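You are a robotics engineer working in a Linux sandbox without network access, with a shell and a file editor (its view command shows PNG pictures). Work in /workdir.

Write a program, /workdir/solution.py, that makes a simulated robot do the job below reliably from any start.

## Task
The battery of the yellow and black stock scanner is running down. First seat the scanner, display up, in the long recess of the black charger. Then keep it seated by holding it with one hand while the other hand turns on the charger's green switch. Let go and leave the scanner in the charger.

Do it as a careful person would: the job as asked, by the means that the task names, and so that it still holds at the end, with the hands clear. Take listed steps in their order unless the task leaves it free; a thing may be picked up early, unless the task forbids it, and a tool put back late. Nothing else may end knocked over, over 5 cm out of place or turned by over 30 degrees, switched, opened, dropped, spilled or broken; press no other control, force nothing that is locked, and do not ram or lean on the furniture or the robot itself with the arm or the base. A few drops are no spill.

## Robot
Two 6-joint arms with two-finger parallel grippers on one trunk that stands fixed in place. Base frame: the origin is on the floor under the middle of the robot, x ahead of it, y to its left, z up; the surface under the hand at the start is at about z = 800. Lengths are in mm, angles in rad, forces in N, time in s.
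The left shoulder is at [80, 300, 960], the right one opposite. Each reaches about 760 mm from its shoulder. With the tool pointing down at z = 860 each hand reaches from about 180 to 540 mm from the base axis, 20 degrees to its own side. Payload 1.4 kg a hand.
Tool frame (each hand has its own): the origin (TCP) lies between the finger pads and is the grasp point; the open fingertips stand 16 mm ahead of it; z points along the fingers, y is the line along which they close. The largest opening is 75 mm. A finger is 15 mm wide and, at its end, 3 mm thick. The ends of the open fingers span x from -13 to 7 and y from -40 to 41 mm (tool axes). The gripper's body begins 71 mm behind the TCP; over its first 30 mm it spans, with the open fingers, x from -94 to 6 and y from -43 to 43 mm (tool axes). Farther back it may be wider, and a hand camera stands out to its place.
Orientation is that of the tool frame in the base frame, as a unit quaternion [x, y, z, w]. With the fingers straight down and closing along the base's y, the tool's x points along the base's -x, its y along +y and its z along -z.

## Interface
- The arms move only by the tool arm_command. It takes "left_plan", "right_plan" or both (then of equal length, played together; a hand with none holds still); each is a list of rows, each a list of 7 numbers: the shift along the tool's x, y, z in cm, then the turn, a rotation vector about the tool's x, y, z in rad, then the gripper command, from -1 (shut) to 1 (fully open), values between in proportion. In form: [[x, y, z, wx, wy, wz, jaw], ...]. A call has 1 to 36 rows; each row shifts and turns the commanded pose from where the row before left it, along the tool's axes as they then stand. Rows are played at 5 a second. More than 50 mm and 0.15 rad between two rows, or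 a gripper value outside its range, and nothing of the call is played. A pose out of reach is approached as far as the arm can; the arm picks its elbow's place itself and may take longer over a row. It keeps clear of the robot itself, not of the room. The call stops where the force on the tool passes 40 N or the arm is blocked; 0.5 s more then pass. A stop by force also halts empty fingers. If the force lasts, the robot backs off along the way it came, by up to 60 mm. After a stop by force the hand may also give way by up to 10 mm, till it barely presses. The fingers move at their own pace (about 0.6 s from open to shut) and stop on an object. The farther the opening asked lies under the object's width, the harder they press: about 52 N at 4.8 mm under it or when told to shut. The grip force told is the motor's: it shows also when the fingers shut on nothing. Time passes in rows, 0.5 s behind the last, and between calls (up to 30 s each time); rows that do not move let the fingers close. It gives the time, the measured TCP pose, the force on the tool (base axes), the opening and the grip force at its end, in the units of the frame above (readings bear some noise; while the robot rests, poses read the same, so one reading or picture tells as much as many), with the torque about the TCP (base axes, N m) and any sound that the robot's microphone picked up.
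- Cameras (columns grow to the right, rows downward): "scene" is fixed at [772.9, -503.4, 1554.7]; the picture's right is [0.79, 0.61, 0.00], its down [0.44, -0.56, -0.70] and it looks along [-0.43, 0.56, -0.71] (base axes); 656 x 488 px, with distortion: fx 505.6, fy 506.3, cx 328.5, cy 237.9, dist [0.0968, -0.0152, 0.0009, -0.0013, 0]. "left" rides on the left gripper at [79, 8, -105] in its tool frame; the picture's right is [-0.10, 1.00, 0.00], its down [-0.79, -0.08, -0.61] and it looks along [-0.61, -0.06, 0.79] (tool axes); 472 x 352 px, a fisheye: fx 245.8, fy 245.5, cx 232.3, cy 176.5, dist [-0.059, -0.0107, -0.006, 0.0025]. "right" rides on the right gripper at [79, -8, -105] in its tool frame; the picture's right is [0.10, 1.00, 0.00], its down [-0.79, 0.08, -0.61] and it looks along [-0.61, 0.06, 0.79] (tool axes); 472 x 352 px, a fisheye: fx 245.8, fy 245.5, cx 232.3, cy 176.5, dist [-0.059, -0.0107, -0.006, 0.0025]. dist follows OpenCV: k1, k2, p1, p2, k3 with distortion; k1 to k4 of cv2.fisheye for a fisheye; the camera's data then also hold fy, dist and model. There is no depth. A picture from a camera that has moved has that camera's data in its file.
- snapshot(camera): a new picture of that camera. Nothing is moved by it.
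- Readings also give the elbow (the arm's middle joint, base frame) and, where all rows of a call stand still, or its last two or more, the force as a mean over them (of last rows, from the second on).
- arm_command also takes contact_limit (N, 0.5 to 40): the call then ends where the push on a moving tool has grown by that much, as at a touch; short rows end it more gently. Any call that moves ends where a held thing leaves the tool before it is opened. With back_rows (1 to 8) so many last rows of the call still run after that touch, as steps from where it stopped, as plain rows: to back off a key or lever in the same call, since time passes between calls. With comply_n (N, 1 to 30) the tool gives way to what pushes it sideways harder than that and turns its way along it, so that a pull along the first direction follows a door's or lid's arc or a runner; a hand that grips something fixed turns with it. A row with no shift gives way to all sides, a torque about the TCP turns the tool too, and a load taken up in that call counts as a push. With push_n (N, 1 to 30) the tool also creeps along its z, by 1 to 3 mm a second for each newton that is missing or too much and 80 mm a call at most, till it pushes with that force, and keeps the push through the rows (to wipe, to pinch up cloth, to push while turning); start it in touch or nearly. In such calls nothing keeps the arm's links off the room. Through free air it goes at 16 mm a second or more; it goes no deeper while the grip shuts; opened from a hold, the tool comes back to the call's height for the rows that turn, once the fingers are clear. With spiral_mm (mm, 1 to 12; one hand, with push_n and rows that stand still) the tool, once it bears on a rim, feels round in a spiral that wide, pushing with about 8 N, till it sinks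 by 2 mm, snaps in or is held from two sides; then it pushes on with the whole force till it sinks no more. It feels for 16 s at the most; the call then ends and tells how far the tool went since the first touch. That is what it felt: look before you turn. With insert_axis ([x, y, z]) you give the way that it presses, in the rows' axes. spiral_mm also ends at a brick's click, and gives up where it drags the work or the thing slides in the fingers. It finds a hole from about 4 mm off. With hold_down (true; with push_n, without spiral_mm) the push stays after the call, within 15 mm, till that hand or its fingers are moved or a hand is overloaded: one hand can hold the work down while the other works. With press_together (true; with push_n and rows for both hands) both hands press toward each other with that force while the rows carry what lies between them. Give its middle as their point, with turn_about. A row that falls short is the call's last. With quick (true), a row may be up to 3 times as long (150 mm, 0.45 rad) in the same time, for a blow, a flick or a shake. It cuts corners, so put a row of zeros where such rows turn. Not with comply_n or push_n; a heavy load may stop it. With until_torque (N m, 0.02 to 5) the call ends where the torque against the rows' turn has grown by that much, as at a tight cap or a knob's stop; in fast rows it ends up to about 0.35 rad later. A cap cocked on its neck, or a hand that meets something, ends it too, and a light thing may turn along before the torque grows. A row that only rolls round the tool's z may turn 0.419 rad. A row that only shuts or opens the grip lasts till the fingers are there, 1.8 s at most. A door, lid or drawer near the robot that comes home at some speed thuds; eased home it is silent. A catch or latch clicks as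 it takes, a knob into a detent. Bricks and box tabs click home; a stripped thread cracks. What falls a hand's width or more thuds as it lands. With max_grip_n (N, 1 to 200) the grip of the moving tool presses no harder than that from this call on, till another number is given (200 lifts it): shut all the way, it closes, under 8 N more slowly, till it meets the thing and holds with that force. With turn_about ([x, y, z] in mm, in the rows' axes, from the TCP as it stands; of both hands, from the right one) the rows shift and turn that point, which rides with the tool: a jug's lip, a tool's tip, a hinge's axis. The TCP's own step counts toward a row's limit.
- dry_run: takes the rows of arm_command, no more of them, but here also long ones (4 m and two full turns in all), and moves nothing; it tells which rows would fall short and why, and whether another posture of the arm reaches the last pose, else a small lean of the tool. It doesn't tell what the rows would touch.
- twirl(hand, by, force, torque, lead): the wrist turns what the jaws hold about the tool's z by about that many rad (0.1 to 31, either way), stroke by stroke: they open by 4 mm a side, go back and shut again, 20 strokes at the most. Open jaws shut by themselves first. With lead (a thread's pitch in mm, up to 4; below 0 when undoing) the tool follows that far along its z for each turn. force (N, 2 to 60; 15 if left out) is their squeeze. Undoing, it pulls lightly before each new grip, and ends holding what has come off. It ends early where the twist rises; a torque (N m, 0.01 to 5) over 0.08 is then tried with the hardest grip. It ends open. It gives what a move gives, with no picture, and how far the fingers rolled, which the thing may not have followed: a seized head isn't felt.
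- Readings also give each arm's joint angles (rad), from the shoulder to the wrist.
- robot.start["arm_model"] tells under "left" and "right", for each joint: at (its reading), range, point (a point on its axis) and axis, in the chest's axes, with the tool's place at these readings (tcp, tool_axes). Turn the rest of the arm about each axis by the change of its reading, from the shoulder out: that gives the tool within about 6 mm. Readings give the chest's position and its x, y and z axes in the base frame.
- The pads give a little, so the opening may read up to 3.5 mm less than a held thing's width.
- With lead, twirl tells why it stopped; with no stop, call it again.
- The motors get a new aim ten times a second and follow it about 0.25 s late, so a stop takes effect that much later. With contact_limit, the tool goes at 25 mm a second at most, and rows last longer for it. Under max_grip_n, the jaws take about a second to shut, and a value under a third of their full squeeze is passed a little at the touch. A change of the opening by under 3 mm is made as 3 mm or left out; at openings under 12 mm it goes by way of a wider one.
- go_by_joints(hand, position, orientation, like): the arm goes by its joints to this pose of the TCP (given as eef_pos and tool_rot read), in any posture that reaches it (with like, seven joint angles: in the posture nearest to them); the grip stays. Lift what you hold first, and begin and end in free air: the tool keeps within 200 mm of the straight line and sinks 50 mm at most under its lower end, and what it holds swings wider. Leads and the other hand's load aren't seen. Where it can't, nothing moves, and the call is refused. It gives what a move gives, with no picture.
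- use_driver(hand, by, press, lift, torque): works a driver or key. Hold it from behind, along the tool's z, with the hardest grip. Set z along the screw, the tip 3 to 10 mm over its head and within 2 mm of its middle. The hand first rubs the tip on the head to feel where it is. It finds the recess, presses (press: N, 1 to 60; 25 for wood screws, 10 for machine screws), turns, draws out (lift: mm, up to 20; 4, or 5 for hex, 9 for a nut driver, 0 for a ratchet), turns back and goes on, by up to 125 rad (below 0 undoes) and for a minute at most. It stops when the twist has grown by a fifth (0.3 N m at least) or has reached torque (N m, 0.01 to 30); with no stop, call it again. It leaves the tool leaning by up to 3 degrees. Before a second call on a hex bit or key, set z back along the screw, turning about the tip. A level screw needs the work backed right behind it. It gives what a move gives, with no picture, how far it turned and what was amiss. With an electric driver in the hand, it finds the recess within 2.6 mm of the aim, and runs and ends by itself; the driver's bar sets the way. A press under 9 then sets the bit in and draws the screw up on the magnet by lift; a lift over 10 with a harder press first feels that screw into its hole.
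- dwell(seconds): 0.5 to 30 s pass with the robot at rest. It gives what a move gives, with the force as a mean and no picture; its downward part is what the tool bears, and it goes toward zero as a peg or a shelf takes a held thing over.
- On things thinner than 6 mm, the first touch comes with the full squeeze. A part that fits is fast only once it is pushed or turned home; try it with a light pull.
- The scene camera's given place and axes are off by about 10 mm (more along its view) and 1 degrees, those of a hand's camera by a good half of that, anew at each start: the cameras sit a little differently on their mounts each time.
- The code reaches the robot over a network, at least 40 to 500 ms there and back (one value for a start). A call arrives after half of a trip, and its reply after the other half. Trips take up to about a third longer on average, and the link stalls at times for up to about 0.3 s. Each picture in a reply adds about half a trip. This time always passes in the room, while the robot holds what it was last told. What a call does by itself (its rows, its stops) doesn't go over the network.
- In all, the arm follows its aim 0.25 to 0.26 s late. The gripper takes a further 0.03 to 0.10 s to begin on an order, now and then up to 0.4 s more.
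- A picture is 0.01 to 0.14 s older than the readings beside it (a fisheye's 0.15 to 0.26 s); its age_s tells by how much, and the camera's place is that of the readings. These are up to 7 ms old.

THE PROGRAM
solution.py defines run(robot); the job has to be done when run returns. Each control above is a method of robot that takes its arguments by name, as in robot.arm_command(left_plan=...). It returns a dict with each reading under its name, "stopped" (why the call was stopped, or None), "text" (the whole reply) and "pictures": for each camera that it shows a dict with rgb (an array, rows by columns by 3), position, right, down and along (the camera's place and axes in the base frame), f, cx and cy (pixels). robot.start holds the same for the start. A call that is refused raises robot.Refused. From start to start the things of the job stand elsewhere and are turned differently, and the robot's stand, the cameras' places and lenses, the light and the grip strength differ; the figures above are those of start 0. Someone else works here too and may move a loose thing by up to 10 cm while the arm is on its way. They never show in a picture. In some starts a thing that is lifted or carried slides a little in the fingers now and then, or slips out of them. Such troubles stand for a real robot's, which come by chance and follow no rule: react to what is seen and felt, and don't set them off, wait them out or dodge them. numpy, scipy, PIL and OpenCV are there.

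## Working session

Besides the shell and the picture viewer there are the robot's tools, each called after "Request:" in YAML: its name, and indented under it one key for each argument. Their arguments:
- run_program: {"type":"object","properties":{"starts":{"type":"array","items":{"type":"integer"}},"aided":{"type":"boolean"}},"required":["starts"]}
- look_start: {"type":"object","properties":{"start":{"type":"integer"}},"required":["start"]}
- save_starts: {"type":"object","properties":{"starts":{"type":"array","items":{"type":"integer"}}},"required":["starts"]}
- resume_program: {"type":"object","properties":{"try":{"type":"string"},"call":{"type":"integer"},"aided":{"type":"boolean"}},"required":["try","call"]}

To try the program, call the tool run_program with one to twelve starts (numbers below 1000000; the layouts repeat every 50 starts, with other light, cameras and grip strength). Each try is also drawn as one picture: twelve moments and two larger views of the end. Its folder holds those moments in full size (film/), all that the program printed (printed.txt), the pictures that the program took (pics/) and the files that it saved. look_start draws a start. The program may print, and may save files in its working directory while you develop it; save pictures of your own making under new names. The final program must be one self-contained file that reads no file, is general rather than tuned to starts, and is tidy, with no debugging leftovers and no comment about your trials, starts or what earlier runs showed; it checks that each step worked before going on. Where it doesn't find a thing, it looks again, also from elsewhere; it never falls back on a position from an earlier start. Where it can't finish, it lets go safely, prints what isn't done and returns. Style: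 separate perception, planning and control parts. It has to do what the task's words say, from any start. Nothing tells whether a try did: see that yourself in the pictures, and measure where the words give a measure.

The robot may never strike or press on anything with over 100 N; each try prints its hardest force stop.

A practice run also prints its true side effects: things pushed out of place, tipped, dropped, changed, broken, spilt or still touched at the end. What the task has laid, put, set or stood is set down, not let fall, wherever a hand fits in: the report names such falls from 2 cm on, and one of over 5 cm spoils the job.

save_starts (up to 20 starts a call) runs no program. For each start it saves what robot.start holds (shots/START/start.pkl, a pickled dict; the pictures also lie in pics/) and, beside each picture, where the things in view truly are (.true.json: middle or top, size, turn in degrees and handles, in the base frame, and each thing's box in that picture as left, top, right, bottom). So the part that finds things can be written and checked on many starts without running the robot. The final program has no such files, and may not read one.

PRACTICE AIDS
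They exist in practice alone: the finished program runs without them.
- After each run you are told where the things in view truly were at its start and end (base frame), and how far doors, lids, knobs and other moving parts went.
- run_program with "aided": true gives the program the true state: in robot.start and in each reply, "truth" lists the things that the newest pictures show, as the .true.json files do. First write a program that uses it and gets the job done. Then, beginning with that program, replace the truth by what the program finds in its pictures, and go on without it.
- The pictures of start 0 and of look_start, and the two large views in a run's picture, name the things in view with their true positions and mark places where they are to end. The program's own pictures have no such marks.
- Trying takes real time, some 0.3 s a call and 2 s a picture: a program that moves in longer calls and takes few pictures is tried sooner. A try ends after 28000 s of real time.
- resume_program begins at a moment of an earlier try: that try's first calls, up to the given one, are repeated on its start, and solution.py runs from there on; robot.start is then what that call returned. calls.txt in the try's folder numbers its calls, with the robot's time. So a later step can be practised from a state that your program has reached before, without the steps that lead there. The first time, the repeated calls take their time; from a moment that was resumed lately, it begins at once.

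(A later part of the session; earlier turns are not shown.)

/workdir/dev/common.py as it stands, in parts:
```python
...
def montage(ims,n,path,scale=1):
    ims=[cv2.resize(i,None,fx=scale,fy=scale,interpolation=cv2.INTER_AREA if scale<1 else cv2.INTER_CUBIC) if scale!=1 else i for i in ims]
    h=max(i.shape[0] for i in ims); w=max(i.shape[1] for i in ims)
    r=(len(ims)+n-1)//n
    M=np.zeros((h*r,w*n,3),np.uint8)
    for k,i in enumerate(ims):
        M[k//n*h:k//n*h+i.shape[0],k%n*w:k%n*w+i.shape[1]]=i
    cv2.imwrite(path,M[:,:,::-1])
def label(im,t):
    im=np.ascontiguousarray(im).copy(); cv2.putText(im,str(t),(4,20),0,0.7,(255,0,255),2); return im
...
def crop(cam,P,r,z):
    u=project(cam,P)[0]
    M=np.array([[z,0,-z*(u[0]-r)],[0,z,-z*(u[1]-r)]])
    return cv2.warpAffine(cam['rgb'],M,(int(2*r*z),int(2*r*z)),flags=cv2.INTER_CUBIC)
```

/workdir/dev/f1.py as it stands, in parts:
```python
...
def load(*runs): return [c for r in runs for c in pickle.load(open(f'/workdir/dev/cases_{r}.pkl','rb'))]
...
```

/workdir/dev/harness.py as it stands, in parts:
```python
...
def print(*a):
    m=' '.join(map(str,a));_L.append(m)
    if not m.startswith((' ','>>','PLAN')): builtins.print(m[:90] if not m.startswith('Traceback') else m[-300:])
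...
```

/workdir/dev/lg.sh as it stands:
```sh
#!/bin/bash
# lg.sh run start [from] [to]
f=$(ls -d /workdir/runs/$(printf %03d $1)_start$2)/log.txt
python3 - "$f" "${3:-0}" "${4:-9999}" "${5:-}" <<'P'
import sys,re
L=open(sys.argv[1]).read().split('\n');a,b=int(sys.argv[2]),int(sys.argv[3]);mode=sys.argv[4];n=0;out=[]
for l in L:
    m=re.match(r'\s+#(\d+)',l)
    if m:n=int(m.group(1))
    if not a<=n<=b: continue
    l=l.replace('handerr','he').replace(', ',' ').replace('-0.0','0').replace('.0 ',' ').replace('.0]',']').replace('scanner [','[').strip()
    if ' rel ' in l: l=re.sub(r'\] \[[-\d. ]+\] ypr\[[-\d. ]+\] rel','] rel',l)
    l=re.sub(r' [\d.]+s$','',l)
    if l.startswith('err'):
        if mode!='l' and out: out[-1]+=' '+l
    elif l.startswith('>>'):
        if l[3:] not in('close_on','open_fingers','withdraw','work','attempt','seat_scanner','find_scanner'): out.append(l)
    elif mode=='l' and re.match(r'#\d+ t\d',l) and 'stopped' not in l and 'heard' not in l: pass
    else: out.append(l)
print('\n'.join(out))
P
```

```bash
cd /workdir/dev; cat src/a_geometry.py src/d_planning.py
```

```text
"""Seat the stock scanner in its charger, hold it there, and switch the charger on.

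The left hand lays the scanner in the recess and keeps hold of it; the right hand watches with its
camera and then pushes the green lever over. Shape models are fitted to the pictures, which tells
where the things are and also where the soft arms truly stand.

Lengths are in mm. A pose is a 4 x 4 matrix, in the base frame unless said otherwise. A step is a
shift and a rotation vector (six numbers, base axes).
"""
import itertools
from collections import namedtuple
from functools import cached_property, lru_cache

import cv2
import numpy as np
from numpy.linalg import inv, norm
from scipy.linalg import block_diag
from scipy.ndimage import map_coordinates
from scipy.optimize import linprog
from scipy.spatial import ConvexHull
from scipy.spatial.transform import Rotation


class Trouble(Exception):
    """A step of the job could not be done."""


# ======================================================================================
# Geometry
# ======================================================================================

def pose(rotation, position):
    T = np.eye(4)
    T[:3, :3], T[:3, 3] = rotation, position
    return T


def spin(vector):
    return cv2.Rodrigues(np.array(vector, float))[0]


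def shift(x=0, y=0, z=0):
    return pose(np.eye(3), (x, y, z))


def turn(axis, degrees):
    return pose(spin(np.eye(3)['xyz'.index(axis)] * np.radians(degrees)), (0, 0, 0))


def pointing(heading, tilt=0):
    """A tool that points down, with its fingers swung by `tilt` degrees toward `heading`."""
    return turn('z', heading) @ turn('y', 180 - tilt)


def apply(T, points):
    return np.asarray(points, float) @ T[:3, :3].T + T[:3, 3]


def nudge(T, step):
    return pose(spin(step[3:]) @ T[:3, :3], T[:3, 3] + step[:3])


def gap(goal, start):
    """The step that nudges `start` into `goal`."""
    rotation = Rotation.from_matrix(goal[:3, :3] @ start[:3, :3].T)
    return np.concatenate([goal[:3, 3] - start[:3, 3], rotation.as_rotvec()])


def apart(a, b):
    """How far two poses lie apart, in mm and in degrees."""
    step = gap(a, b)
    return norm(step[:3]), np.degrees(norm(step[3:]))


def is_near(a, b, within):
    """Whether poses agree within so many mm (one number, or one for each axis) and half as many degrees."""
    step = gap(a, b)
    return norm(step[:3] / within) < 1 and np.degrees(norm(step[3:])) < np.min(within) / 2


def line(start, goal, mm=15, degrees=5):
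    """Evenly spaced poses from just after `start` up to `goal`."""
    far, turned = apart(goal, start)
    count = int(np.ceil(max(far / mm, turned / degrees, 1)))
    step = gap(goal, start) / count
    return [nudge(start, step * k) for k in range(1, count + 1)]


def unit(vectors):
    return vectors / np.maximum(norm(vectors, axis=-1, keepdims=True), 1e-9)


def bearing(vector):
    """The direction of a vector seen from above, in degrees."""
    return np.degrees(np.arctan2(vector[1], vector[0]))


# ======================================================================================
# Shapes
# ======================================================================================

BENCH = 800
OCTANT = unit(np.array([v for v in itertools.product(range(4), repeat=3) if sum(v) == 3], float))
SIGNS = np.array(list(itertools.product((-1, 1), repeat=3)))
BALL = unit(np.array([v for v in itertools.product((-1, 0, 1), repeat=3) if any(v)], float))


def box(x, y, z, radius=0):
    """The corner points of a box, given its ranges and the rounding of its edges."""
    low, high = np.sort([x, y, z]).T
    corners = np.where(SIGNS > 0, high - radius, low + radius).astype(float)
    return np.unique(np.vstack(corners[:, None] + radius * OCTANT * SIGNS[:, None]), axis=0)


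def disc(x, y, z, radius):
    angles = np.arange(16) * np.pi / 8
    return np.array([(x + radius * np.cos(a), y + radius * np.sin(a), h) for h in z for a in angles])


def grid(x, y, z):
    return np.stack(np.meshgrid(x, y, z, indexing='ij'), -1).reshape(-1, 3).astype(float)


class Part:
    """A convex solid, or a flat wall with the direction that it faces.

    Its tone names the colour channel in which it stands out from what lies around it. Dark things
    do not stand out before a shady part.
    """

    def __init__(self, corners, tone=None, facing=None, shady=False):
        self.corners, self.tone, self.facing, self.shady = np.asarray(corners, float), tone, facing, shady

    @cached_property
    def planes(self):
        return np.unique(ConvexHull(self.corners).equations.round(4), axis=0)

    @cached_property
    def bounds(self):
        """How far it reaches in each direction of BALL."""
        return (self.corners @ BALL.T).max(0)

    @cached_property
    def skin(self):
        """Points spread over the surface."""
        mix = np.array([m for m in itertools.product(range(9), repeat=3) if sum(m) == 8]) / 8
        points = np.vstack([self.corners, *(mix @ self.corners[ConvexHull(self.corners).simplices])])
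        _, first = np.unique((points / 11).round(), axis=0, return_index=True)
        return points[first]


# A shape has parts, and spots by which it is first picked out: (colour, weight, points).
Shape = namedtuple('Shape', 'parts spots')

# The scanner's origin is under its middle; x runs from the handle to the yellow head.
HANDLE_WIDTH, HEAD_WIDTH = 34.5, 59.5
SOLE = np.vstack([grid(np.linspace(-77, 14, 24), (-12, 12), (0,)), grid(np.linspace(14, 75, 16), (-23, 0, 23), (0,))])
SCANNER = Shape(
    [Part(box((7.8, 82), (-29.7, 29.7), (0, 35.8), 8.9), 'yellow'),
     Part(box((-82.4, 7), (-17.3, 17.3), (0, 28.8), 7), 'dark'),
     Part(box((37.6, 67), (-27.7, 27.7), (35.8, 38)), 'dark'),
     Part(disc(-14.7, 0, (33.5, 33.7), 13.1), 'light'),
     Part(disc(-14.7, 0, (33.7, 40), 8.8), 'red')],
    [('yellow', 4, grid((18, 30, 74), (-18, 0, 18), (35,))),
     ('dark', 1, grid((43, 62), (-21, 21), (37,))),
     ('dark', 3, grid((-72, -60, -48, -36), (-6, 6), (20,))),
     ('red', 2, grid((-15,), (0,), (39,)))])

# The charger's origin is on the bench under the middle of the recess; x runs away from the lever.
RECESS_FLOOR, RIM = 25, 36
LEVER_PIVOT, LEVER_THROW = (-53, -55, 25), 28


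def lever(degrees, pivot=LEVER_PIVOT):
    return apply(shift(*pivot) @ turn('y', degrees), box((-4.5, 4.5), (-7.5, 7.5), (0, 30.6), 4.4))


def charger_parts(lever_degrees):
    parts = [Part(box((-112.3, 116.2), (-69.3, 69.3), (0, 25), 5.6), 'dark'),
             Part(box((-93, 93), (-39, 39), (24, RECESS_FLOOR)), shady=True)]
    if lever_degrees is not None:
        parts.append(Part(lever(lever_degrees), 'green'))
    z = (RECESS_FLOOR, RIM)
    for s in (-1, 1):
        parts += [Part(box((-93, 93), (33 * s, 39 * s), z)), Part(box((87 * s, 93 * s), (-39, 39), z))]
        for x, y, out in ((93, 39, s), (87, 33, -s)):
            parts += [Part(box((-x, x), (y * s, y * s), z), 'wall', (0, out, 0)),
                      Part(box((x * s, x * s), (-y, y), z), 'wall', (out, 0, 0))]
    return parts


CHARGER = Shape(
    charger_parts(-LEVER_THROW),
    [('dark', 4, grid((-100, -35, 35, 104), (-57, 0, 57), (24,))),
     ('light', 2, grid((-138, 142), (-45, 45), (12,))),
     ('light', 2, grid((-100, 0, 100), (-95, 95), (12,))),
     ('green', 2, grid((-62,), (-55,), (42,)))])

# The tall thickness gauge is only in the way. Its origin is under its rod; x runs to its column.
GAUGE = Shape(
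    [Part(box((-60, 100), (-60, 60), (0, 31), 5), 'dark'),
     Part(box((60, 99), (-18, 18), (25, 169), 4), 'dark'),
     Part(box((10, 60), (-18, 18), (133, 167), 3), 'dark'),
     Part(box((8, 39), (-39, 39), (172, 234), 6), 'dark'),
     Part(lever(-LEVER_THROW, (60, -40, 30)), 'red'),
     Part(box((-46, 26), (-36, 36), (31, 50))),
     Part(box((-12, 12), (-12, 12), (50, 200))),
     Part(box((-14, 14), (0, 82), (101, 129)))],
    [('dark', 3, grid((-50, 0, 45, 90), (-51, 51), (24,))),
     ('dark', 1, grid((80,), (0,), (70, 110, 150))),
     ('dark', 1.5, grid((23,), (-25, 25), (190, 220))),
     ('light', 1.5, grid((-85,), (-45, 0, 45), (10,))),
     ('light', 1.5, grid((-30, 20, 70), (-88, 88), (10,))),
     ('red', 1.5, grid((51,), (-40,), (47,)))])

SHAPES = {'scanner': SCANNER, 'charger': CHARGER, 'gauge': GAUGE}

# The bench, and the room left to other things on either side of the work.
SURROUNDINGS = [Part(box((150, 1000), (-900, 900), (700, BENCH))),
                Part(box((200, 900), (-900, -235), (BENCH, 845))),
                Part(box((200, 900), (460, 900), (BENCH, 920)))]

# The robot's chest, pole and shoulders, with the distance that the arms keep from them.
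TRUNK = [Part(box((-150, 161), (-500, 500), (700, 853))), Part(box((-50, 50), (-50, 50), (850, 1600))),
         Part(disc(60, 300, (850, 1000), 66)), Part(disc(60, -300, (850, 1000), 66))]


@lru_cache(maxsize=None)
def hand_parts(side, opening):
    """The gripper in the tool frame; side is 1 for left, -1 for right. The last two parts bear the camera."""
    tip, neck = grid((7, -4.8), (0, 2.9), (16,)), grid((7, -23.6), (0, 6.9), (-8.7,))
    root = np.vstack([grid((7, -65.8), (4, 23.3), (-62.5,)), grid((7, -65.8), (4, 23.3), (-49,))])
    solids = []
    for s in (-1, 1):
        for corners, tone in ((np.vstack([tip, neck]), 'dark'), (np.vstack([neck, root]), 'dark'),
                              (box((-94, -60), (0, 23.3), (-68, -60)), None)):
            solids.append(((corners + (0, opening / 2, 0)) * (1, s, 1), tone))
    solids += [(box((-20, 7.8), (opening / 2 - 35, opening / 2 + 23.3), (-67.4, -62.8)), 'dark'),
               (box((-8, -0.6), (-37.3, 43.5), (-77.4, -69.4)), 'dark'),
               (box((-94, -3), (-44, 44), (-100, -69)), None),
               (disc(-43.4, 0, (-200, -100), 32), None),
               (box((-20, 75), (-6, 14), (-135, -108)), None),
               (apply(shift(86, 8, -114) @ turn('y', -38), 12.5 * SIGNS), None)]
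    return [Part(corners * (1, side, 1), tone) for corners, tone in solids]


# ======================================================================================
# Planning
# ======================================================================================

class Linkage:
    """The joints of one arm, from the robot's own model of it."""

    JOINTS = [0, 1, 3, 4, 5, 6]
    ELBOW = 2
    SPARE = np.array([0.1, 0.1, 0.42, 0.1, 0.1, 0.1])  # a nearly straight elbow is hard to steer

    def __init__(self, start, name):
        model = start['arm_model'][name]
        chest = pose(np.array(start['chest axes']).T, start['chest position'])
        self.zero, limits, points, axes = (np.array(model[key])[self.JOINTS]
                                           for key in ('at', 'range', 'point', 'axis'))
        self.low, self.high = limits.T
        self.points, self.axes = apply(chest, points), unit(axes @ chest[:3, :3].T)
        self.tool = chest @ pose(Rotation.from_matrix(np.array(model['tool_axes']).T).as_matrix(), model['tcp'])

    def forward(self, joints):
        """The tool's pose, and for each joint a point on its axis and that axis."""
        T, points, axes = np.eye(4), [], []
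        for point, axis, angle in zip(self.points, self.axes, joints - self.zero):
            points.append(apply(T, point))
            axes.append(T[:3, :3] @ axis)
            rotation = spin(axis * angle)
            T = T @ pose(rotation, point - rotation @ point)
        return T @ self.tool, np.array(points), np.array(axes)

    def torques(self, joints, load):
        """What the joints must give, in N mm, for the hand to push with this load."""
        T, points, axes = self.forward(joints)
        return np.cross(axes, apply(T, load.point) - points) @ load.force

    def solve(self, goal, joints=None, spare=1):
        """The joint angles, near `joints` if given, that put the tool at `goal`; None if out of reach.

        They keep a `spare` share of the usual distance from their limits.
        """
        if joints is None:
            swing = bearing(goal[:3, 3] - self.points[0]) - bearing(self.tool[:3, 3] - self.points[0])
            roll = (bearing(goal[:3, 1]) - bearing(self.tool[:3, 1]) - swing + 180) % 360 - 180
            joints = self.zero + np.radians([swing, 0, 0, 0, 0, roll]) * self.axes[:, 2]
        for _ in range(25):
            T, points, axes = self.forward(joints)
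            error = gap(goal, T) * (1, 1, 1, 200, 200, 200)
            if norm(error) < 0.5:
                room = np.minimum(joints - self.low, self.high - joints)
                return joints if np.all(room > spare * self.SPARE) else None
            J = np.hstack([np.cross(axes, T[:3, 3] - points), 200 * axes])
            step = np.linalg.solve(J @ J.T + 4 * np.eye(6), J @ error)
            joints = joints + step / max(1, 2 * np.abs(step).max())
        return None

    def links(self, joints):
        """The arm from the elbow to the wrist and, last, the upper arm, as rods: (end, end, radius)."""
        T, points, _ = self.forward(joints)
        wrist = apply(T, (-43.4, 0, -166.7))
        return [(wrist, wrist + 70 * unit(points[4] - wrist), 40), (points[3], wrist, 38),
                (points[2], points[3], 50), (points[1], points[2], 40)]


class Obstacles:
    """Bodies to keep clear of."""

    def __init__(self, bodies):
        solids = [(body.T, part) for body in bodies for part in body.parts if not part.facing]
        normals = np.array([BALL @ T[:3, :3].T for T, _ in solids])
        bounds = np.array([part.bounds + n @ T[:3, 3] for (T, part), n in zip(solids, normals)])
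        self.normals, self.bounds = normals.astype(np.float32), bounds.astype(np.float32)[..., None]

    def clearance(self, points, radii=0):
        """The least distance from balls at these points to the bodies; below 0 inside them."""
        return ((self.normals @ points.T.astype(np.float32) - self.bounds).max(1) - radii).min()


class Planner:
    """Finds ways among the bodies for a hand with its fingers at one opening, and for what it holds."""

    def __init__(self, hand, bodies, opening, held=None, spare=1):
        self.hand, self.spare = hand, spare
        self.obstacles = Obstacles([*bodies, Body(SURROUNDINGS, np.eye(4))])
        self.trunk = Obstacles([Body(TRUNK, np.eye(4))])
        skin = [part.skin for part in hand_parts(hand.side, opening)]
        if held is not None:
            skin += [apply(held, part.skin) for part in SCANNER.parts[:2]]
        self.skin = np.vstack(skin)

    def check(self, T, near=None):
        """The joint angles and the clearance with the hand at T."""
        reading = self.hand.reading_at(T)
        joints = self.hand.linkage.solve(reading, near, self.spare)
        if joints is None:
            return None, -np.inf
        rods = self.hand.linkage.links(joints)[:-1]
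        points = np.vstack([apply(T, self.skin)] + [np.linspace(a, b, 8) for a, b, _ in rods])
        radii = np.concatenate([np.zeros(len(self.skin))] + [np.full(8, radius) for *_, radius in rods])
        return joints, min(self.obstacles.clearance(points, radii), self.trunk.clearance(apply(reading, self.skin)))

    def clearances(self, poses):
        joints = None
        for T in poses:
            joints, clearance = self.check(T, joints)
            yield clearance

    def route(self, start, goal, level=False, margin=15, tries=80):
        """The poses to pass, in straight lines, from start to goal; None if no way is found.

        The margin may shrink toward ends that are themselves tight. A level route keeps its height.
        """
        ends = [(T, min(self.check(T)[1], margin) - 2) for T in (start, goal)]
        if ends[1][1] < -2:
            return None
        for stops in itertools.islice(self._detours(start, goal, level), tries):
            poses = [T for a, b in zip([start] + stops, stops) for T in line(a, b, 20, 8)]
            if all(clearance > min(margin, *(tight + 0.15 * apart(T, end)[0] for end, tight in ends))
                   for T, clearance in zip(poses, self.clearances(poses))):
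                return stops
        return None

    @staticmethod
    def _detours(start, goal, level):
        """The straight way, then ways round one stop that lies farther and farther off it."""
        yield [goal]
        random = np.random.default_rng(0)
        for count in itertools.count():
            size = min(40 + 3 * count, 200)
            step = gap(goal, start) * random.uniform(0, 1, 2).repeat(3)
            aside = random.uniform((-1, -1, 0, 0, 0, -0.012), (1, 1, 0 if level else 1.2, 0, 0, 0.012)) * size
            yield [nudge(nudge(start, step), aside), goal]


def raised(T, height):
    return shift(z=height) @ T


def backed(T, height):
    """A tool's pose raised and, where the arm is stretched out, drawn back against the fingers' lean."""
    return shift(*(-np.interp(T[0, 3], (380, 480), (0, 0.5)) * height * T[:2, 2]), height) @ T


# A grip is the tool's pose in the scanner's frame. The places are on the bench; none for the charger.
Move = namedtuple('Move', 'grip width opening way_there places')
HOVER, CARRY, OVER_RIM = 65, 26, 9


def seat_of(charger):
    return charger @ shift(z=RECESS_FLOOR)


def berths_of(charger):
    """The seat and, within shorter reach, poses on the rim with only the nose over the recess."""
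    return [seat_of(charger)] + [charger @ shift(-short, 0, RIM) for short in (50, 70, 85)]


def over(T):
    """A pose of the scanner brought to the height at which it passes over the rim."""
    return raised(T, BENCH + RIM + OVER_RIM - T[2, 3])


def gate_of(charger):
    """Where the scanner waits before the charger."""
    return over(charger @ shift(-212))


def is_seated(things):
    """Whether the scanner lies in line with the recess, and nowhere as high as the rim would prop it."""
    T = inv(seat_of(things['charger'].T)) @ things['scanner'].T
    return np.abs(T[:2, 3]).max() < 8 and abs(bearing(T[:3, 0])) < 7 and apply(T, SOLE)[:, 2].max() < 5.5


def is_over_charger(things):
    return apart(things['scanner'].T, seat_of(things['charger'].T))[0] < 100


def elbow_bend(hand, berth, grip):
    """The least bend of the elbow as the hand lays the scanner there; 0 if it does not reach."""
    postures = [hand.linkage.solve(hand.reading_at(T @ grip), spare=0.5) for T in (berth, over(berth))]
    return min(0 if joints is None else joints[Linkage.ELBOW] for joints in postures)


def berthing_grips(hand, things, berth, tilts, least_bend):
    """The grips on the handle with which the hand can lay the scanner there, the easiest first."""
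    planner, rated = Planner(hand, [things['charger']], round(HANDLE_WIDTH), spare=0.8), []
    for x, tilt in itertools.product((-45, -54, -62), tilts):
        grip = shift(x, 0, 21) @ pointing(0, tilt)
        bend = elbow_bend(hand, berth, grip)
        if bend > least_bend and planner.check(berth @ grip)[1] > 2:
            rated.append((tilt - 0.5 * x + 100 * max(0.9 - bend, 0), grip))
    return [grip for _, grip in sorted(rated, key=lambda pair: pair[0])][:6]


def turning_grips(lean):
    """Grips from above, with the scanner's width there, for moving it to a better place."""
    sides = [shift(z=0.2 * lean) @ turn('x', angle) for angle in {lean, -lean}]
    for places, width in (((-34, -48, -62), HANDLE_WIDTH), ((48,), HEAD_WIDTH)):
        for tilt, heading, x, side in itertools.product((0, 18, -18, 35, -35), (0, 180), places, sides):
            fouls_head = width == HANDLE_WIDTH and heading == 0 and tilt < 0  # with the fingers' broad roots
            if not fouls_head:
                yield shift(x, 0, 22) @ side @ pointing(heading, tilt), width


def fitting_opening(hand, things, grip, width, margin):
    """The widest opening with which the hand can come down to this grip; or None."""
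    T = things['scanner'].T @ grip
    descent = line(backed(T, HOVER), T)
    for opening in ((64, 54, 47) if width == HANDLE_WIDTH else (75,)):
        others = Planner(hand, [body for name, body in things.items() if name != 'scanner'], opening)
        whole = Planner(hand, list(things.values()), opening)
        if (all(clearance > min(margin, 2.5) for clearance in whole.clearances(descent[::-1]))
                and all(clearance > margin for clearance in others.clearances(raised(P, margin) for P in descent))):
            return opening
    return None


def staging_places(hand, things, grips):
    """Places on the bench from which the scanner can be taken straight to the charger."""
    for x, y, heading in sorted(itertools.product((-225, -260, -290), (0, 50, 100, -50), (0, -25, -50, 25)),
                                key=lambda place: abs(place[0] + 225) + abs(place[1]) + 2 * abs(place[2])):
        T = things['charger'].T @ shift(x, y) @ turn('z', heading)
        if fitting_opening(hand, {**things, 'scanner': Body(SCANNER.parts, T)}, grips[0], HANDLE_WIDTH, 20):
            yield T


def open_places(things):
    """Other places on the bench, with room all round for a new grip; the best turned come first."""
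    others = Obstacles([body for name, body in things.items() if name != 'scanner'])
    places = (shift(x, y, BENCH) @ turn('z', heading) for heading in (0, -45, 45, -90, 90, -135, 135, 180)
              for x, y in ((370, 70), (370, 20), (370, 120), (420, 70), (330, 70)))
    return [T for T in places if others.clearance(T[None, :3, 3]) > 135 and not is_near(T, things['scanner'].T, 70)]


def plan_move(hand, other_arm, things):
    """How to take the scanner to the charger or, failing that, to a place from where that can be done."""
    scanner, charger = things['scanner'].T, things['charger'].T
    fixed = [body for name, body in things.items() if name != 'scanner'] + other_arm
    grips = next(filter(None, (berthing_grips(hand, things, berth, (25, 32, 38, 44, 48, 51, 53), 0.7)
                               for berth in berths_of(charger))), None)
    if not grips:
        raise Trouble('the recess is out of reach')

    def moves(grip, width, margin, places=()):
        opening = fitting_opening(hand, things, grip, width, margin)
        if not opening:
            return
        start, carrier = scanner @ grip, Planner(hand, fixed, round(width), inv(grip))
        reachable = [place for place in places if hand.reaches(backed(place @ grip, HOVER))]
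        ends = [raised(place, CARRY) for place in reachable] if places else [gate_of(charger)]
        way = ends and Planner(hand, fixed + [things['scanner']], opening).route(hand.pose, backed(start, HOVER))
        for k, end in enumerate(ends if way else ()):
            if ((not places and is_over_charger(things))
                    or carrier.route(raised(start, CARRY), end @ grip, level=True, tries=40)):
                yield Move(grip, width, opening, way, reachable[k:])

    def all_moves():
        if is_over_charger(things):  # up there the hand may lie flatter, and so it reaches farther
            for grip in berthing_grips(hand, things, seat_of(charger), range(35, 63, 3), 0.55):
                yield from moves(grip, HANDLE_WIDTH, 1.5)
        for grip in grips:
            yield from moves(grip, HANDLE_WIDTH, 10)
        choices = list(itertools.islice(staging_places(hand, things, grips), 12)), open_places(things)
        for (lean, margin), places in itertools.product(((0, 10), (0, 4), (7, 4), (13, 4)), filter(None, choices)):
            for grip, width in turning_grips(lean):
                yield from moves(grip, width, margin, places)

    move = next(all_moves(), None)
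    if move is None:
        raise Trouble('the hand finds no way to the scanner')
    return move
```

```bash
cd /workdir/dev; cat harness.py; grep -n "" /workdir/runs/015_start126/calls.txt | sed -n 115,150p | cut -c1-140
```

```text
# ---------------------------------------------------------------- development harness
import pickle, time, traceback, builtins
_L=[]
def print(*a):
    m=' '.join(map(str,a));_L.append(m)
    if not m.startswith((' ','>>','PLAN')): builtins.print(m[:90] if not m.startswith('Traceback') else m[-300:])
def _f(v): v=np.array(v,float);return np.r_[v[:3],np.degrees(v[3:])].round(1).tolist()
def _p(T): return f'{T[:3,3].round(1).tolist()} ypr{Rotation.from_matrix(T[:3,:3]).as_euler("ZYX",degrees=True).round(1).tolist()}'
class _Rec:
    def __init__(s,robot): s.robot=robot;s.start=robot.start;s.Refused=robot.Refused;s.log=[('start',{},robot.start)];s.truth={}
    def __getattr__(s,name):
        def call(**k):
            r=getattr(s.robot,name)(**k);s.log.append((name,k,r));n=len(s.log)-1
            for t in r.get('truth') or []: s.truth[t['name']]=t
            if name in('arm_command','dwell'):
                h='right' if 'right_plan' in k else 'left';pl=k.get(h+'_plan',[]);o={a:b for a,b in k.items() if 'plan' not in a}
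                known={'stopped','text','t','pictures','truth','chest position','chest axes'}
                ex={a:b for a,b in r.items() if a not in known and not a.startswith(('left_','right_')) and 'allow' not in a}
                print(f'  #{n} t{r["t"]:.0f} {h} {len(pl)}r {o or ""} pos{r[h+"_eef_pos"]} F{r[h+"_ft_force"]} op{r[h+"_opening"]} g{r[h+"_grasp_force"]} q3 {r[h+"_joint angles"][3]}',r['stopped'] or '',ex or '')
            return r
        return call
def _draw(v,bodies,path):
    e=outline(v,bodies);rgb=v.lens['rgb'].copy();rgb[~v.free]=(rgb[~v.free]*0.75+[0,0,40]).astype(np.uint8);z=1.5
    im=cv2.warpAffine(rgb,np.array([[z,0,0],[0,z,0]]),(int(rgb.shape[1]*z),int(rgb.shape[0]*z)),flags=cv2.INTER_CUBIC)
    if len(e.pixels):
        off,w=edge_offsets(v,e,2)
        for u,o,c in zip(e.pixels,off,w): cv2.circle(im,tuple((u*z).round().astype(int)),1,(0,255,255) if c>0.3 and abs(o)<1 else (255,0,255),-1)
    cv2.imwrite(path,im[:,:,::-1],[1,85])
def _install():
    g=globals();fit0=fit;last=[]
    def fit1(v,b):
        r=fit0(v,b);last.append((v,b,r));return r
    g['fit']=fit1;loc0=Sight.locate
    def loc(s,camera,name,*a,**k):
        last.clear();t=time.process_time();r=loc0(s,camera,name,*a,**k);n=len(s.robot.log)-1
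        msg=f'  #{n} look {camera} {name} '+' '.join('['+' '.join(f'{c}/{f:.2f}' for c,f,_ in x[2])+']' for x in last)
        if r:
            T=s.things[name].T;msg+=' '+_p(T)
            if name!='charger' and 'charger' in s.things:
                C=s.things['charger'].T;msg+=' rel '+_p(inv(C)@T);tr=s.robot.truth
                if name=='scanner' and 'stock scanner' in tr and 'scanner cradle' in tr:
                    q=tr['stock scanner'];c=np.array(tr['scanner cradle']['top'])-[0,0,25]
                    msg+=f' ERR {(apply(inv(C)@T,(0,0,18))-(np.array(q["centre"])-c)).round(1).tolist()} tilt{q["tilt"]}'
            if camera in s.hands: msg+=f' handerr{_f(s.hands[camera]._swing(s.hands[camera].reading).T@s.hands[camera]._offset(s.hands[camera].reading))}'
        else: msg+=' NOT FOUND'
        print(msg,f'{time.process_time()-t:.1f}s')
        if last: x=last[-1] if r else last[0];_draw(x[0],x[1],f'fit_{n:03d}_{camera}.jpg')
        return r
    Sight.locate=loc;pm0=plan_move
    def pm(*a,**k):
        t=time.process_time();m=pm0(*a,**k);print('PLAN grip',_p(m.grip@turn('y',180)),'open',m.opening,'place',m.places and _p(m.places[0]),f'{time.process_time()-t:.1f}s');return m
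    g['plan_move']=pm;tr0=Trouble.__init__
    def tr(s,*a): print('TROUBLE',a);tr0(s,*a)
    Trouble.__init__=tr
    for n,f in list(vars(Job).items()):
        if callable(f) and not n.startswith('_') and n not in('planner','track','look_for_scanner','travel','carry','bearing_up','tour') and not isinstance(f,staticmethod):
            def w(s,*a,_g=f,_n=n,**k): print('>>',_n);return _g(s,*a,**k)
            setattr(Job,n,w)
    go0=Hand.move
    def mv(s,stops,*a,**k):
        r=go0(s,stops,*a,**k);print('       err',_f(gap(s.pose,stops[-1])),f'{len(stops)} stops' if len(stops)>1 else '');return r
    Hand.move=mv
_install();_run=run
def run(robot):
    _L.clear();rec=_Rec(robot)
    try: _run(rec)
    except Exception: print(traceback.format_exc())
    finally: pickle.dump(rec.log,open('log.pkl','wb'));open('log.txt','w').write('\n'.join(_L)+'\n')
115:115 178.4 s arm_command
116:116 178.4 s snapshot
117:117 178.8 s snapshot
118:118 179.4 s snapshot
119:119 179.9 s snapshot
120:120 181.5 s arm_command
121:121 188.3 s arm_command
122:122 188.4 s snapshot
123:123 190.7 s arm_command
124:124 190.8 s snapshot
125:125 192.5 s arm_command
126:126 193.7 s arm_command
127:127 194.9 s arm_command
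128:128 194.9 s snapshot
129:129 196.4 s arm_command
130:130 198.4 s arm_command
131:131 200.4 s arm_command
132:132 202.1 s arm_command
133:133 203.5 s arm_command
134:134 206.3 s arm_command
135:135 213.2 s arm_command
136:136 213.2 s snapshot
137:137 213.7 s snapshot
138:138 214.3 s snapshot
139:139 214.8 s snapshot
140:140 216.5 s arm_command
141:141 223.4 s arm_command
142:142 223.4 s snapshot
143:143 225.8 s arm_command
144:144 227.0 s arm_command
145:145 227.0 s snapshot
146:146 228.8 s arm_command
147:147 230.0 s arm_command
148:148 231.1 s arm_command
149:149 232.3 s arm_command
150:150 232.3 s snapshot
```

```bash
cd /workdir/dev; cat > lv1.py <<'E'
import pickle,glob,sys
from common import *
ims=[]
for st in (126,124,130):
    log=pickle.load(open(f'/workdir/runs/015_start{st}/log.pkl','rb'))
    clicks=[n for n,(a,k,r) in enumerate(log) if 'click' in str(r.get('heard'))]
    print(st,clicks,len(log))
    c=clicks[0]
    snaps=[n for n,(a,k,r) in enumerate(log) if a=='snapshot' and k['camera']=='right']
    before=[n for n in snaps if n<c]; after=[n for n in snaps if n>c]
    for n in (before[-4],before[-1],after[0],after[-1]):
        ims.append(label(log[n][2]['pictures']['right']['rgb'],f'{st} #{n}'))
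montage(ims,4,'/workdir/view/a.png',0.9)
E
python3 lv1.py
```

```text
126 [112] 590
124 [79] 89
130 [103] 115
```

View /workdir/view/a.png

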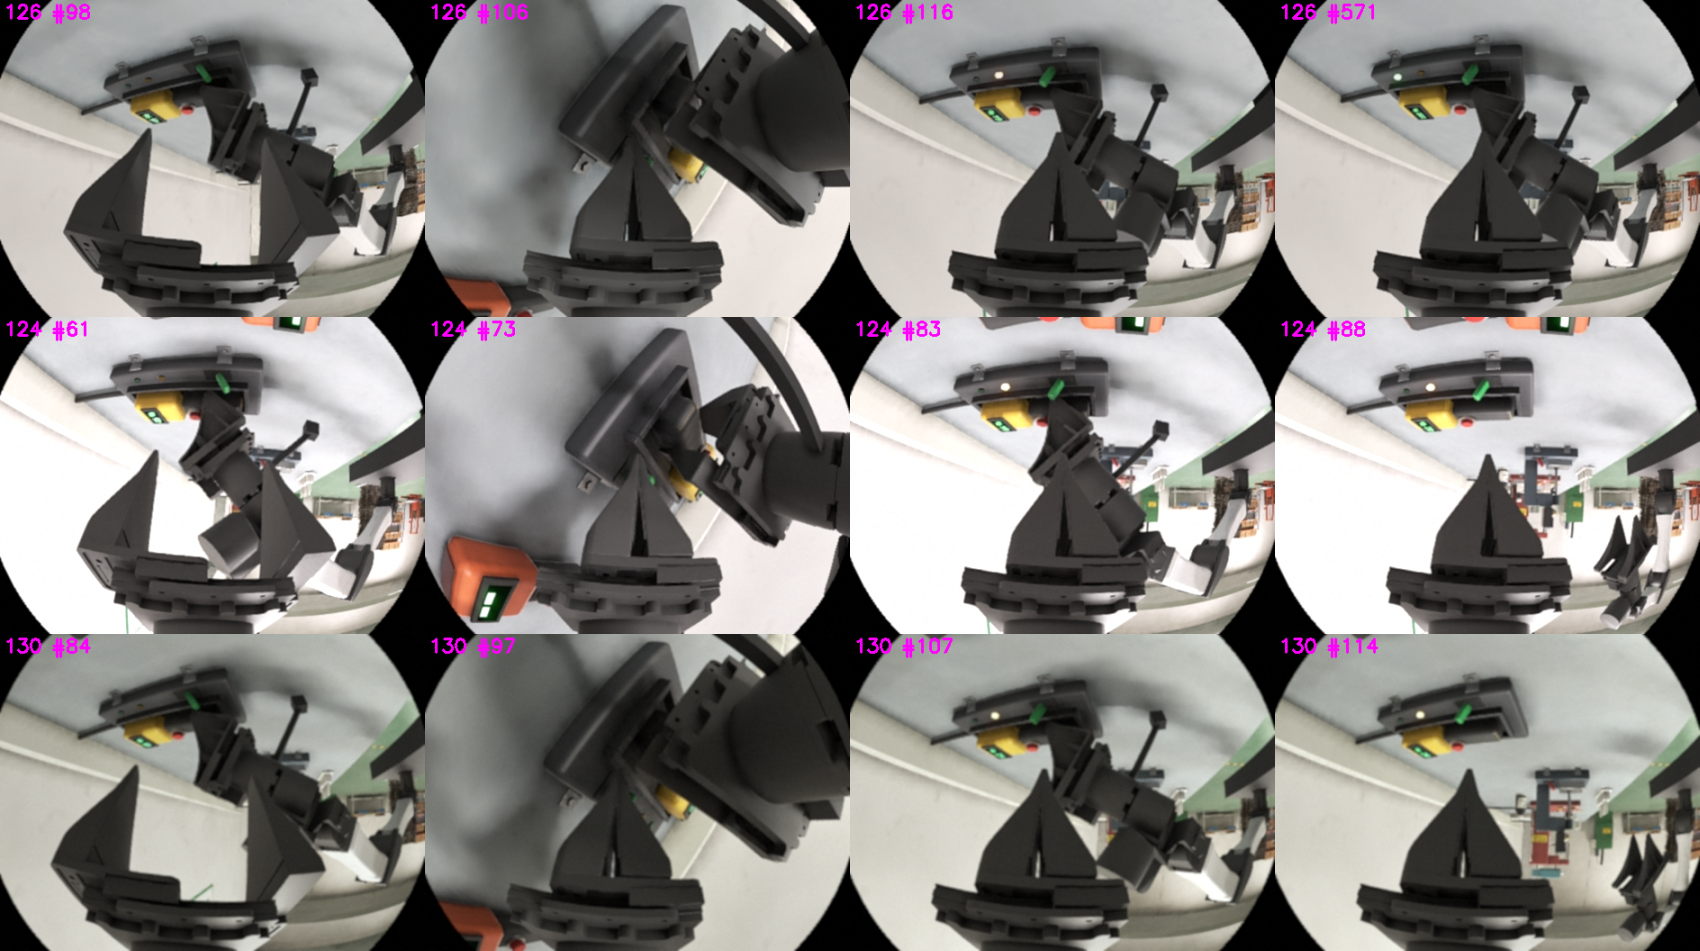

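```bash
cd /workdir/dev; cat > lv2.py <<'E'
import pickle,glob,sys
from common import *
ims=[]
log=pickle.load(open(f'/workdir/runs/015_start126/log.pkl','rb'))
snaps=[n for n,(a,k,r) in enumerate(log) if a=='snapshot' and k['camera']=='scene' and n>100]
print(len(snaps))
for n in snaps[:24]:
    r=log[n][2];p=r['pictures']['scene']
    t=[x[2].get('t') for x in log[:n+1] if x[2].get('t') is not None][-1]
    ims.append(label(crop(p,[643,-100,830],70,2.2),f'#{n} t{t:.0f}'))
montage(ims,6,'/workdir/view/a.png',0.9)
E
python3 lv2.py
```

```text
18
```

View /workdir/view/a.png

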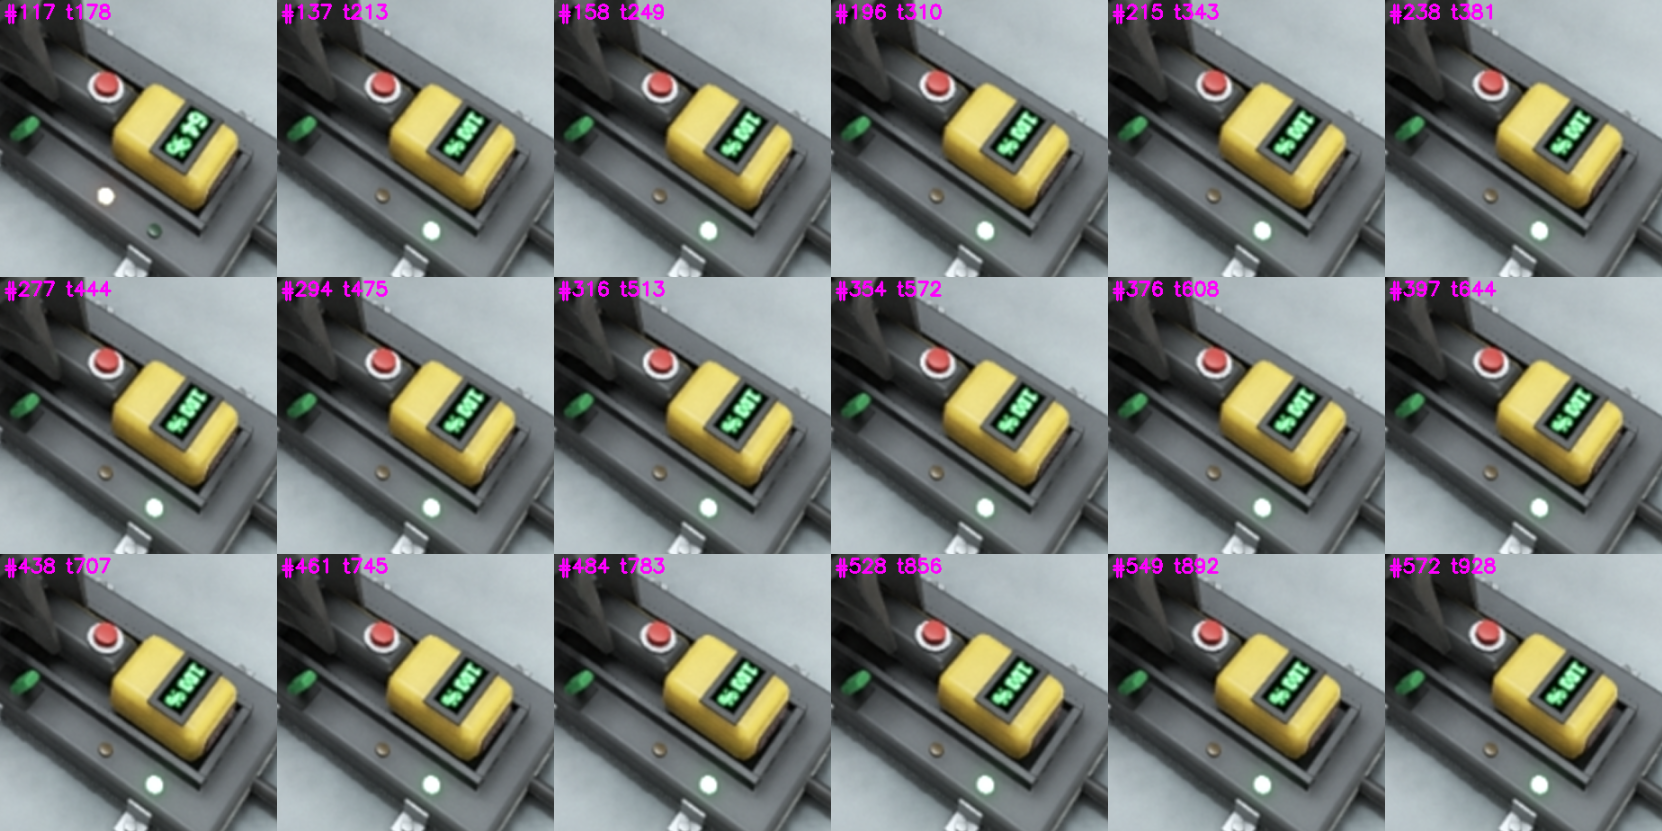

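```bash
cd /workdir/dev; ./lg.sh 15 126 545 9999 l | cut -c1-170 | tail -45; cat q5.py; cat ed.py
```

```text
>> read_lever
#548 look right charger [53/0.43 6/0.60] NOT FOUND
#549 look scene charger [96/0.64 96/0.73] [643.2 -92.8 800] ypr[1.3 0 0]
#550 look left charger [140/0.63 0/0.00] [643.2 -92.8 800] ypr[1.3 0 0] he[-1.1 9.7 -2.6 -0.2 -0.6 1.7]
#551 look right [121/0.82 4/0.40 52/0.80] rel [-2.1 3.9 24.6] ypr[-0.4 0.5 0.5] he[4.7 2.1 -1.3 0 4.3 -1.3]
>> push_lever
#554 look right charger [136/0.74 0/0.00] [643.2 -92.8 800] ypr[1.3 0 0] he[7.3 0 -0.8 2.3 3.7 -1.7]
#558 look right charger [115/0.69 0/0.00] [643.2 -92.8 800] ypr[1.3 0 0] he[7.3 1.1 -1 2.8 3.3 -1]
#561 look right charger [100/0.76 0/0.00] [643.2 -92.8 800] ypr[1.3 0 0] he[7.1 -0.3 -0.8 2.5 3.3 -1.5]
>> watch
>> read_lever
#571 look right charger [57/0.45 5/0.50] NOT FOUND
#572 look scene charger [95/0.63 96/0.73] [643.2 -92.8 800] ypr[1.3 0 0]
TROUBLE ('the switch does not go over',)
>> let_go
>> watch
#576 look left [157/0.84 0/0.00 61/0.73] rel [-1.6 3.2 24.9] ypr[-1 -0.3 0.2] he[-1.2 10.1 -4.3 -0.6 0 1.4]
TROUBLE ('the hand finds no way to the scanner',)
>> let_go
>> watch
#578 look left [159/0.85 0/0.00 59/0.74] rel [-1.4 3.2 24.8] ypr[-1 -0.4 0] he[-1.5 9.5 -4.4 -0.7 0 1.4]
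TROUBLE ('the hand finds no way to the scanner',)
>> let_go
>> watch
#580 look left [155/0.84 0/0.00 58/0.72] rel [-1.9 3.2 24.8] ypr[-1 -0.5 0.2] he[-1.1 9.3 -4.4 -0.5 0.1 1.5]
TROUBLE ('the hand finds no way to the scanner',)
>> let_go
>> watch
#582 look left [155/0.84 0/0.00 64/0.79] rel [-1.6 3.2 24.8] ypr[-0.7 -0.5 0.3] he[-1.3 9.7 -4.5 -0.6 0 1.4]
TROUBLE ('the hand finds no way to the scanner',)
>> let_go
>> watch
#584 look left [146/0.82 0/0.00 59/0.74] rel [-0.8 3.1 24.6] ypr[-0.9 -0.7 0.4] he[-1.2 9.1 -4.4 -0.4 0 1.4]
TROUBLE ('the hand finds no way to the scanner',)
>> let_go
>> watch
#586 look left [147/0.84 0/0.00 65/0.81] rel [-0.5 3.2 24.5] ypr[-1 -0.5 0.1] he[-1.3 9.2 -4.1 -0.7 0 1.5]
TROUBLE ('the hand finds no way to the scanner',)
>> let_go
>> watch
#588 look left [147/0.86 0/0.00 63/0.79] rel [-0.1 3 24.4] ypr[-1.1 -0.6 0] he[-1.1 9.1 -4.2 -0.6 0 1.4]
TROUBLE ('the hand finds no way to the scanner',)
>> let_go
Not done: switching on because the hand finds no way to the scanner.

from q1 import *
import multiprocessing as mp
def case(seed):
    rnd=np.random.default_rng(seed);s=seed%50
    j=setup(s);L=j.left;L.error=np.r_[rnd.normal(0,3,3),np.radians(rnd.normal(0,2,3))]
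    put(L,j.VANTAGES[1]);j.right.go=lambda way,*a,**k:put(j.right,way[-1]);j.watch()
    sc=j.things['scanner'];T0=sc.T
    if seed>=100:
        ob=Obstacles([j.things['charger'],j.things['gauge']]);skin=np.vstack([p.skin for p in SCANNER.parts[:2]])
        while True:
            a=rnd.uniform(0,6.283);d=rnd.uniform(40,100);T=shift(d*np.cos(a),d*np.sin(a))@T0@turn('z',rnd.normal(0,8))
            if ob.clearance(apply(T,skin))>8 and apply(T,skin)[:,0].min()>185: break
        sc.T=T
    o=f'{seed} sc {sc.T[:2,3].round().tolist()} {bearing(sc.T[:3,0]):.0f}:';ok=False;tmax=0
    try:
        for k in range(5):
            t=time.time();m=plan_move(L,j.right.bodies(),j.things);tmax=max(tmax,time.time()-t)
            e=Rotation.from_matrix((m.grip@turn("y",180))[:3,:3]).as_euler("ZYX",degrees=True).round().astype(int).tolist()
            o+=f' {m.grip[0,3]:.0f}{e}'
            if m.places: sc.T=m.places[0];p=inv(j.things["charger"].T)@sc.T;o+=f'->({p[0,3]:.0f},{p[1,3]:.0f},{bearing(p[:3,0]):.0f})'
            else:
                B=berths_of(j.things['charger'].T);i=[elbow_bend(L,b,m.grip)>0.5 for b in B].index(True);sc.T=B[i];o+=f'->b{i}'
                if i==0: ok=True;break
            put(L,backed(sc.T@m.grip,HOVER))
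    except Trouble as e: o+=' '+str(e);tmax=max(tmax,time.time()-t)
    except Exception as e: o+=' EXC '+repr(e)
    return ok,tmax,k,o
if __name__=='__main__':
    a=sys.argv[1:];seeds=range(int(a[1]),int(a[2])) if a[0]=='r' else list(map(int,a))
    with mp.Pool(2) as p: R=p.map(case,seeds,1)
    for ok,t,k,o in R:
        if not ok or t>6 or a[0]!='r': print('OK ' if ok else 'BAD',f'{t:.0f}s',o)
    print(sum(r[0] for r in R),len(R),'grasps',np.bincount([r[2]+1 for r in R if r[0]]))
import glob
def rep(a,b,n=1):
    hits=[f for f in glob.glob('/workdir/dev/src/*.py')+['/workdir/dev/harness.py'] if a in open(f).read()]
    assert len(hits)==1,(a,hits)
    s=open(hits[0]).read();assert s.count(a)==n,(a,s.count(a));open(hits[0],'w').write(s.replace(a,b))
def span(a,z,b):
    hits=[f for f in glob.glob('/workdir/dev/src/*.py') if a in open(f).read()];assert len(hits)==1,(a,hits)
    s=open(hits[0]).read();i=s.index(a);j=s.index(z,i) if z else len(s);open(hits[0],'w').write(s[:i]+b+s[j:])
```

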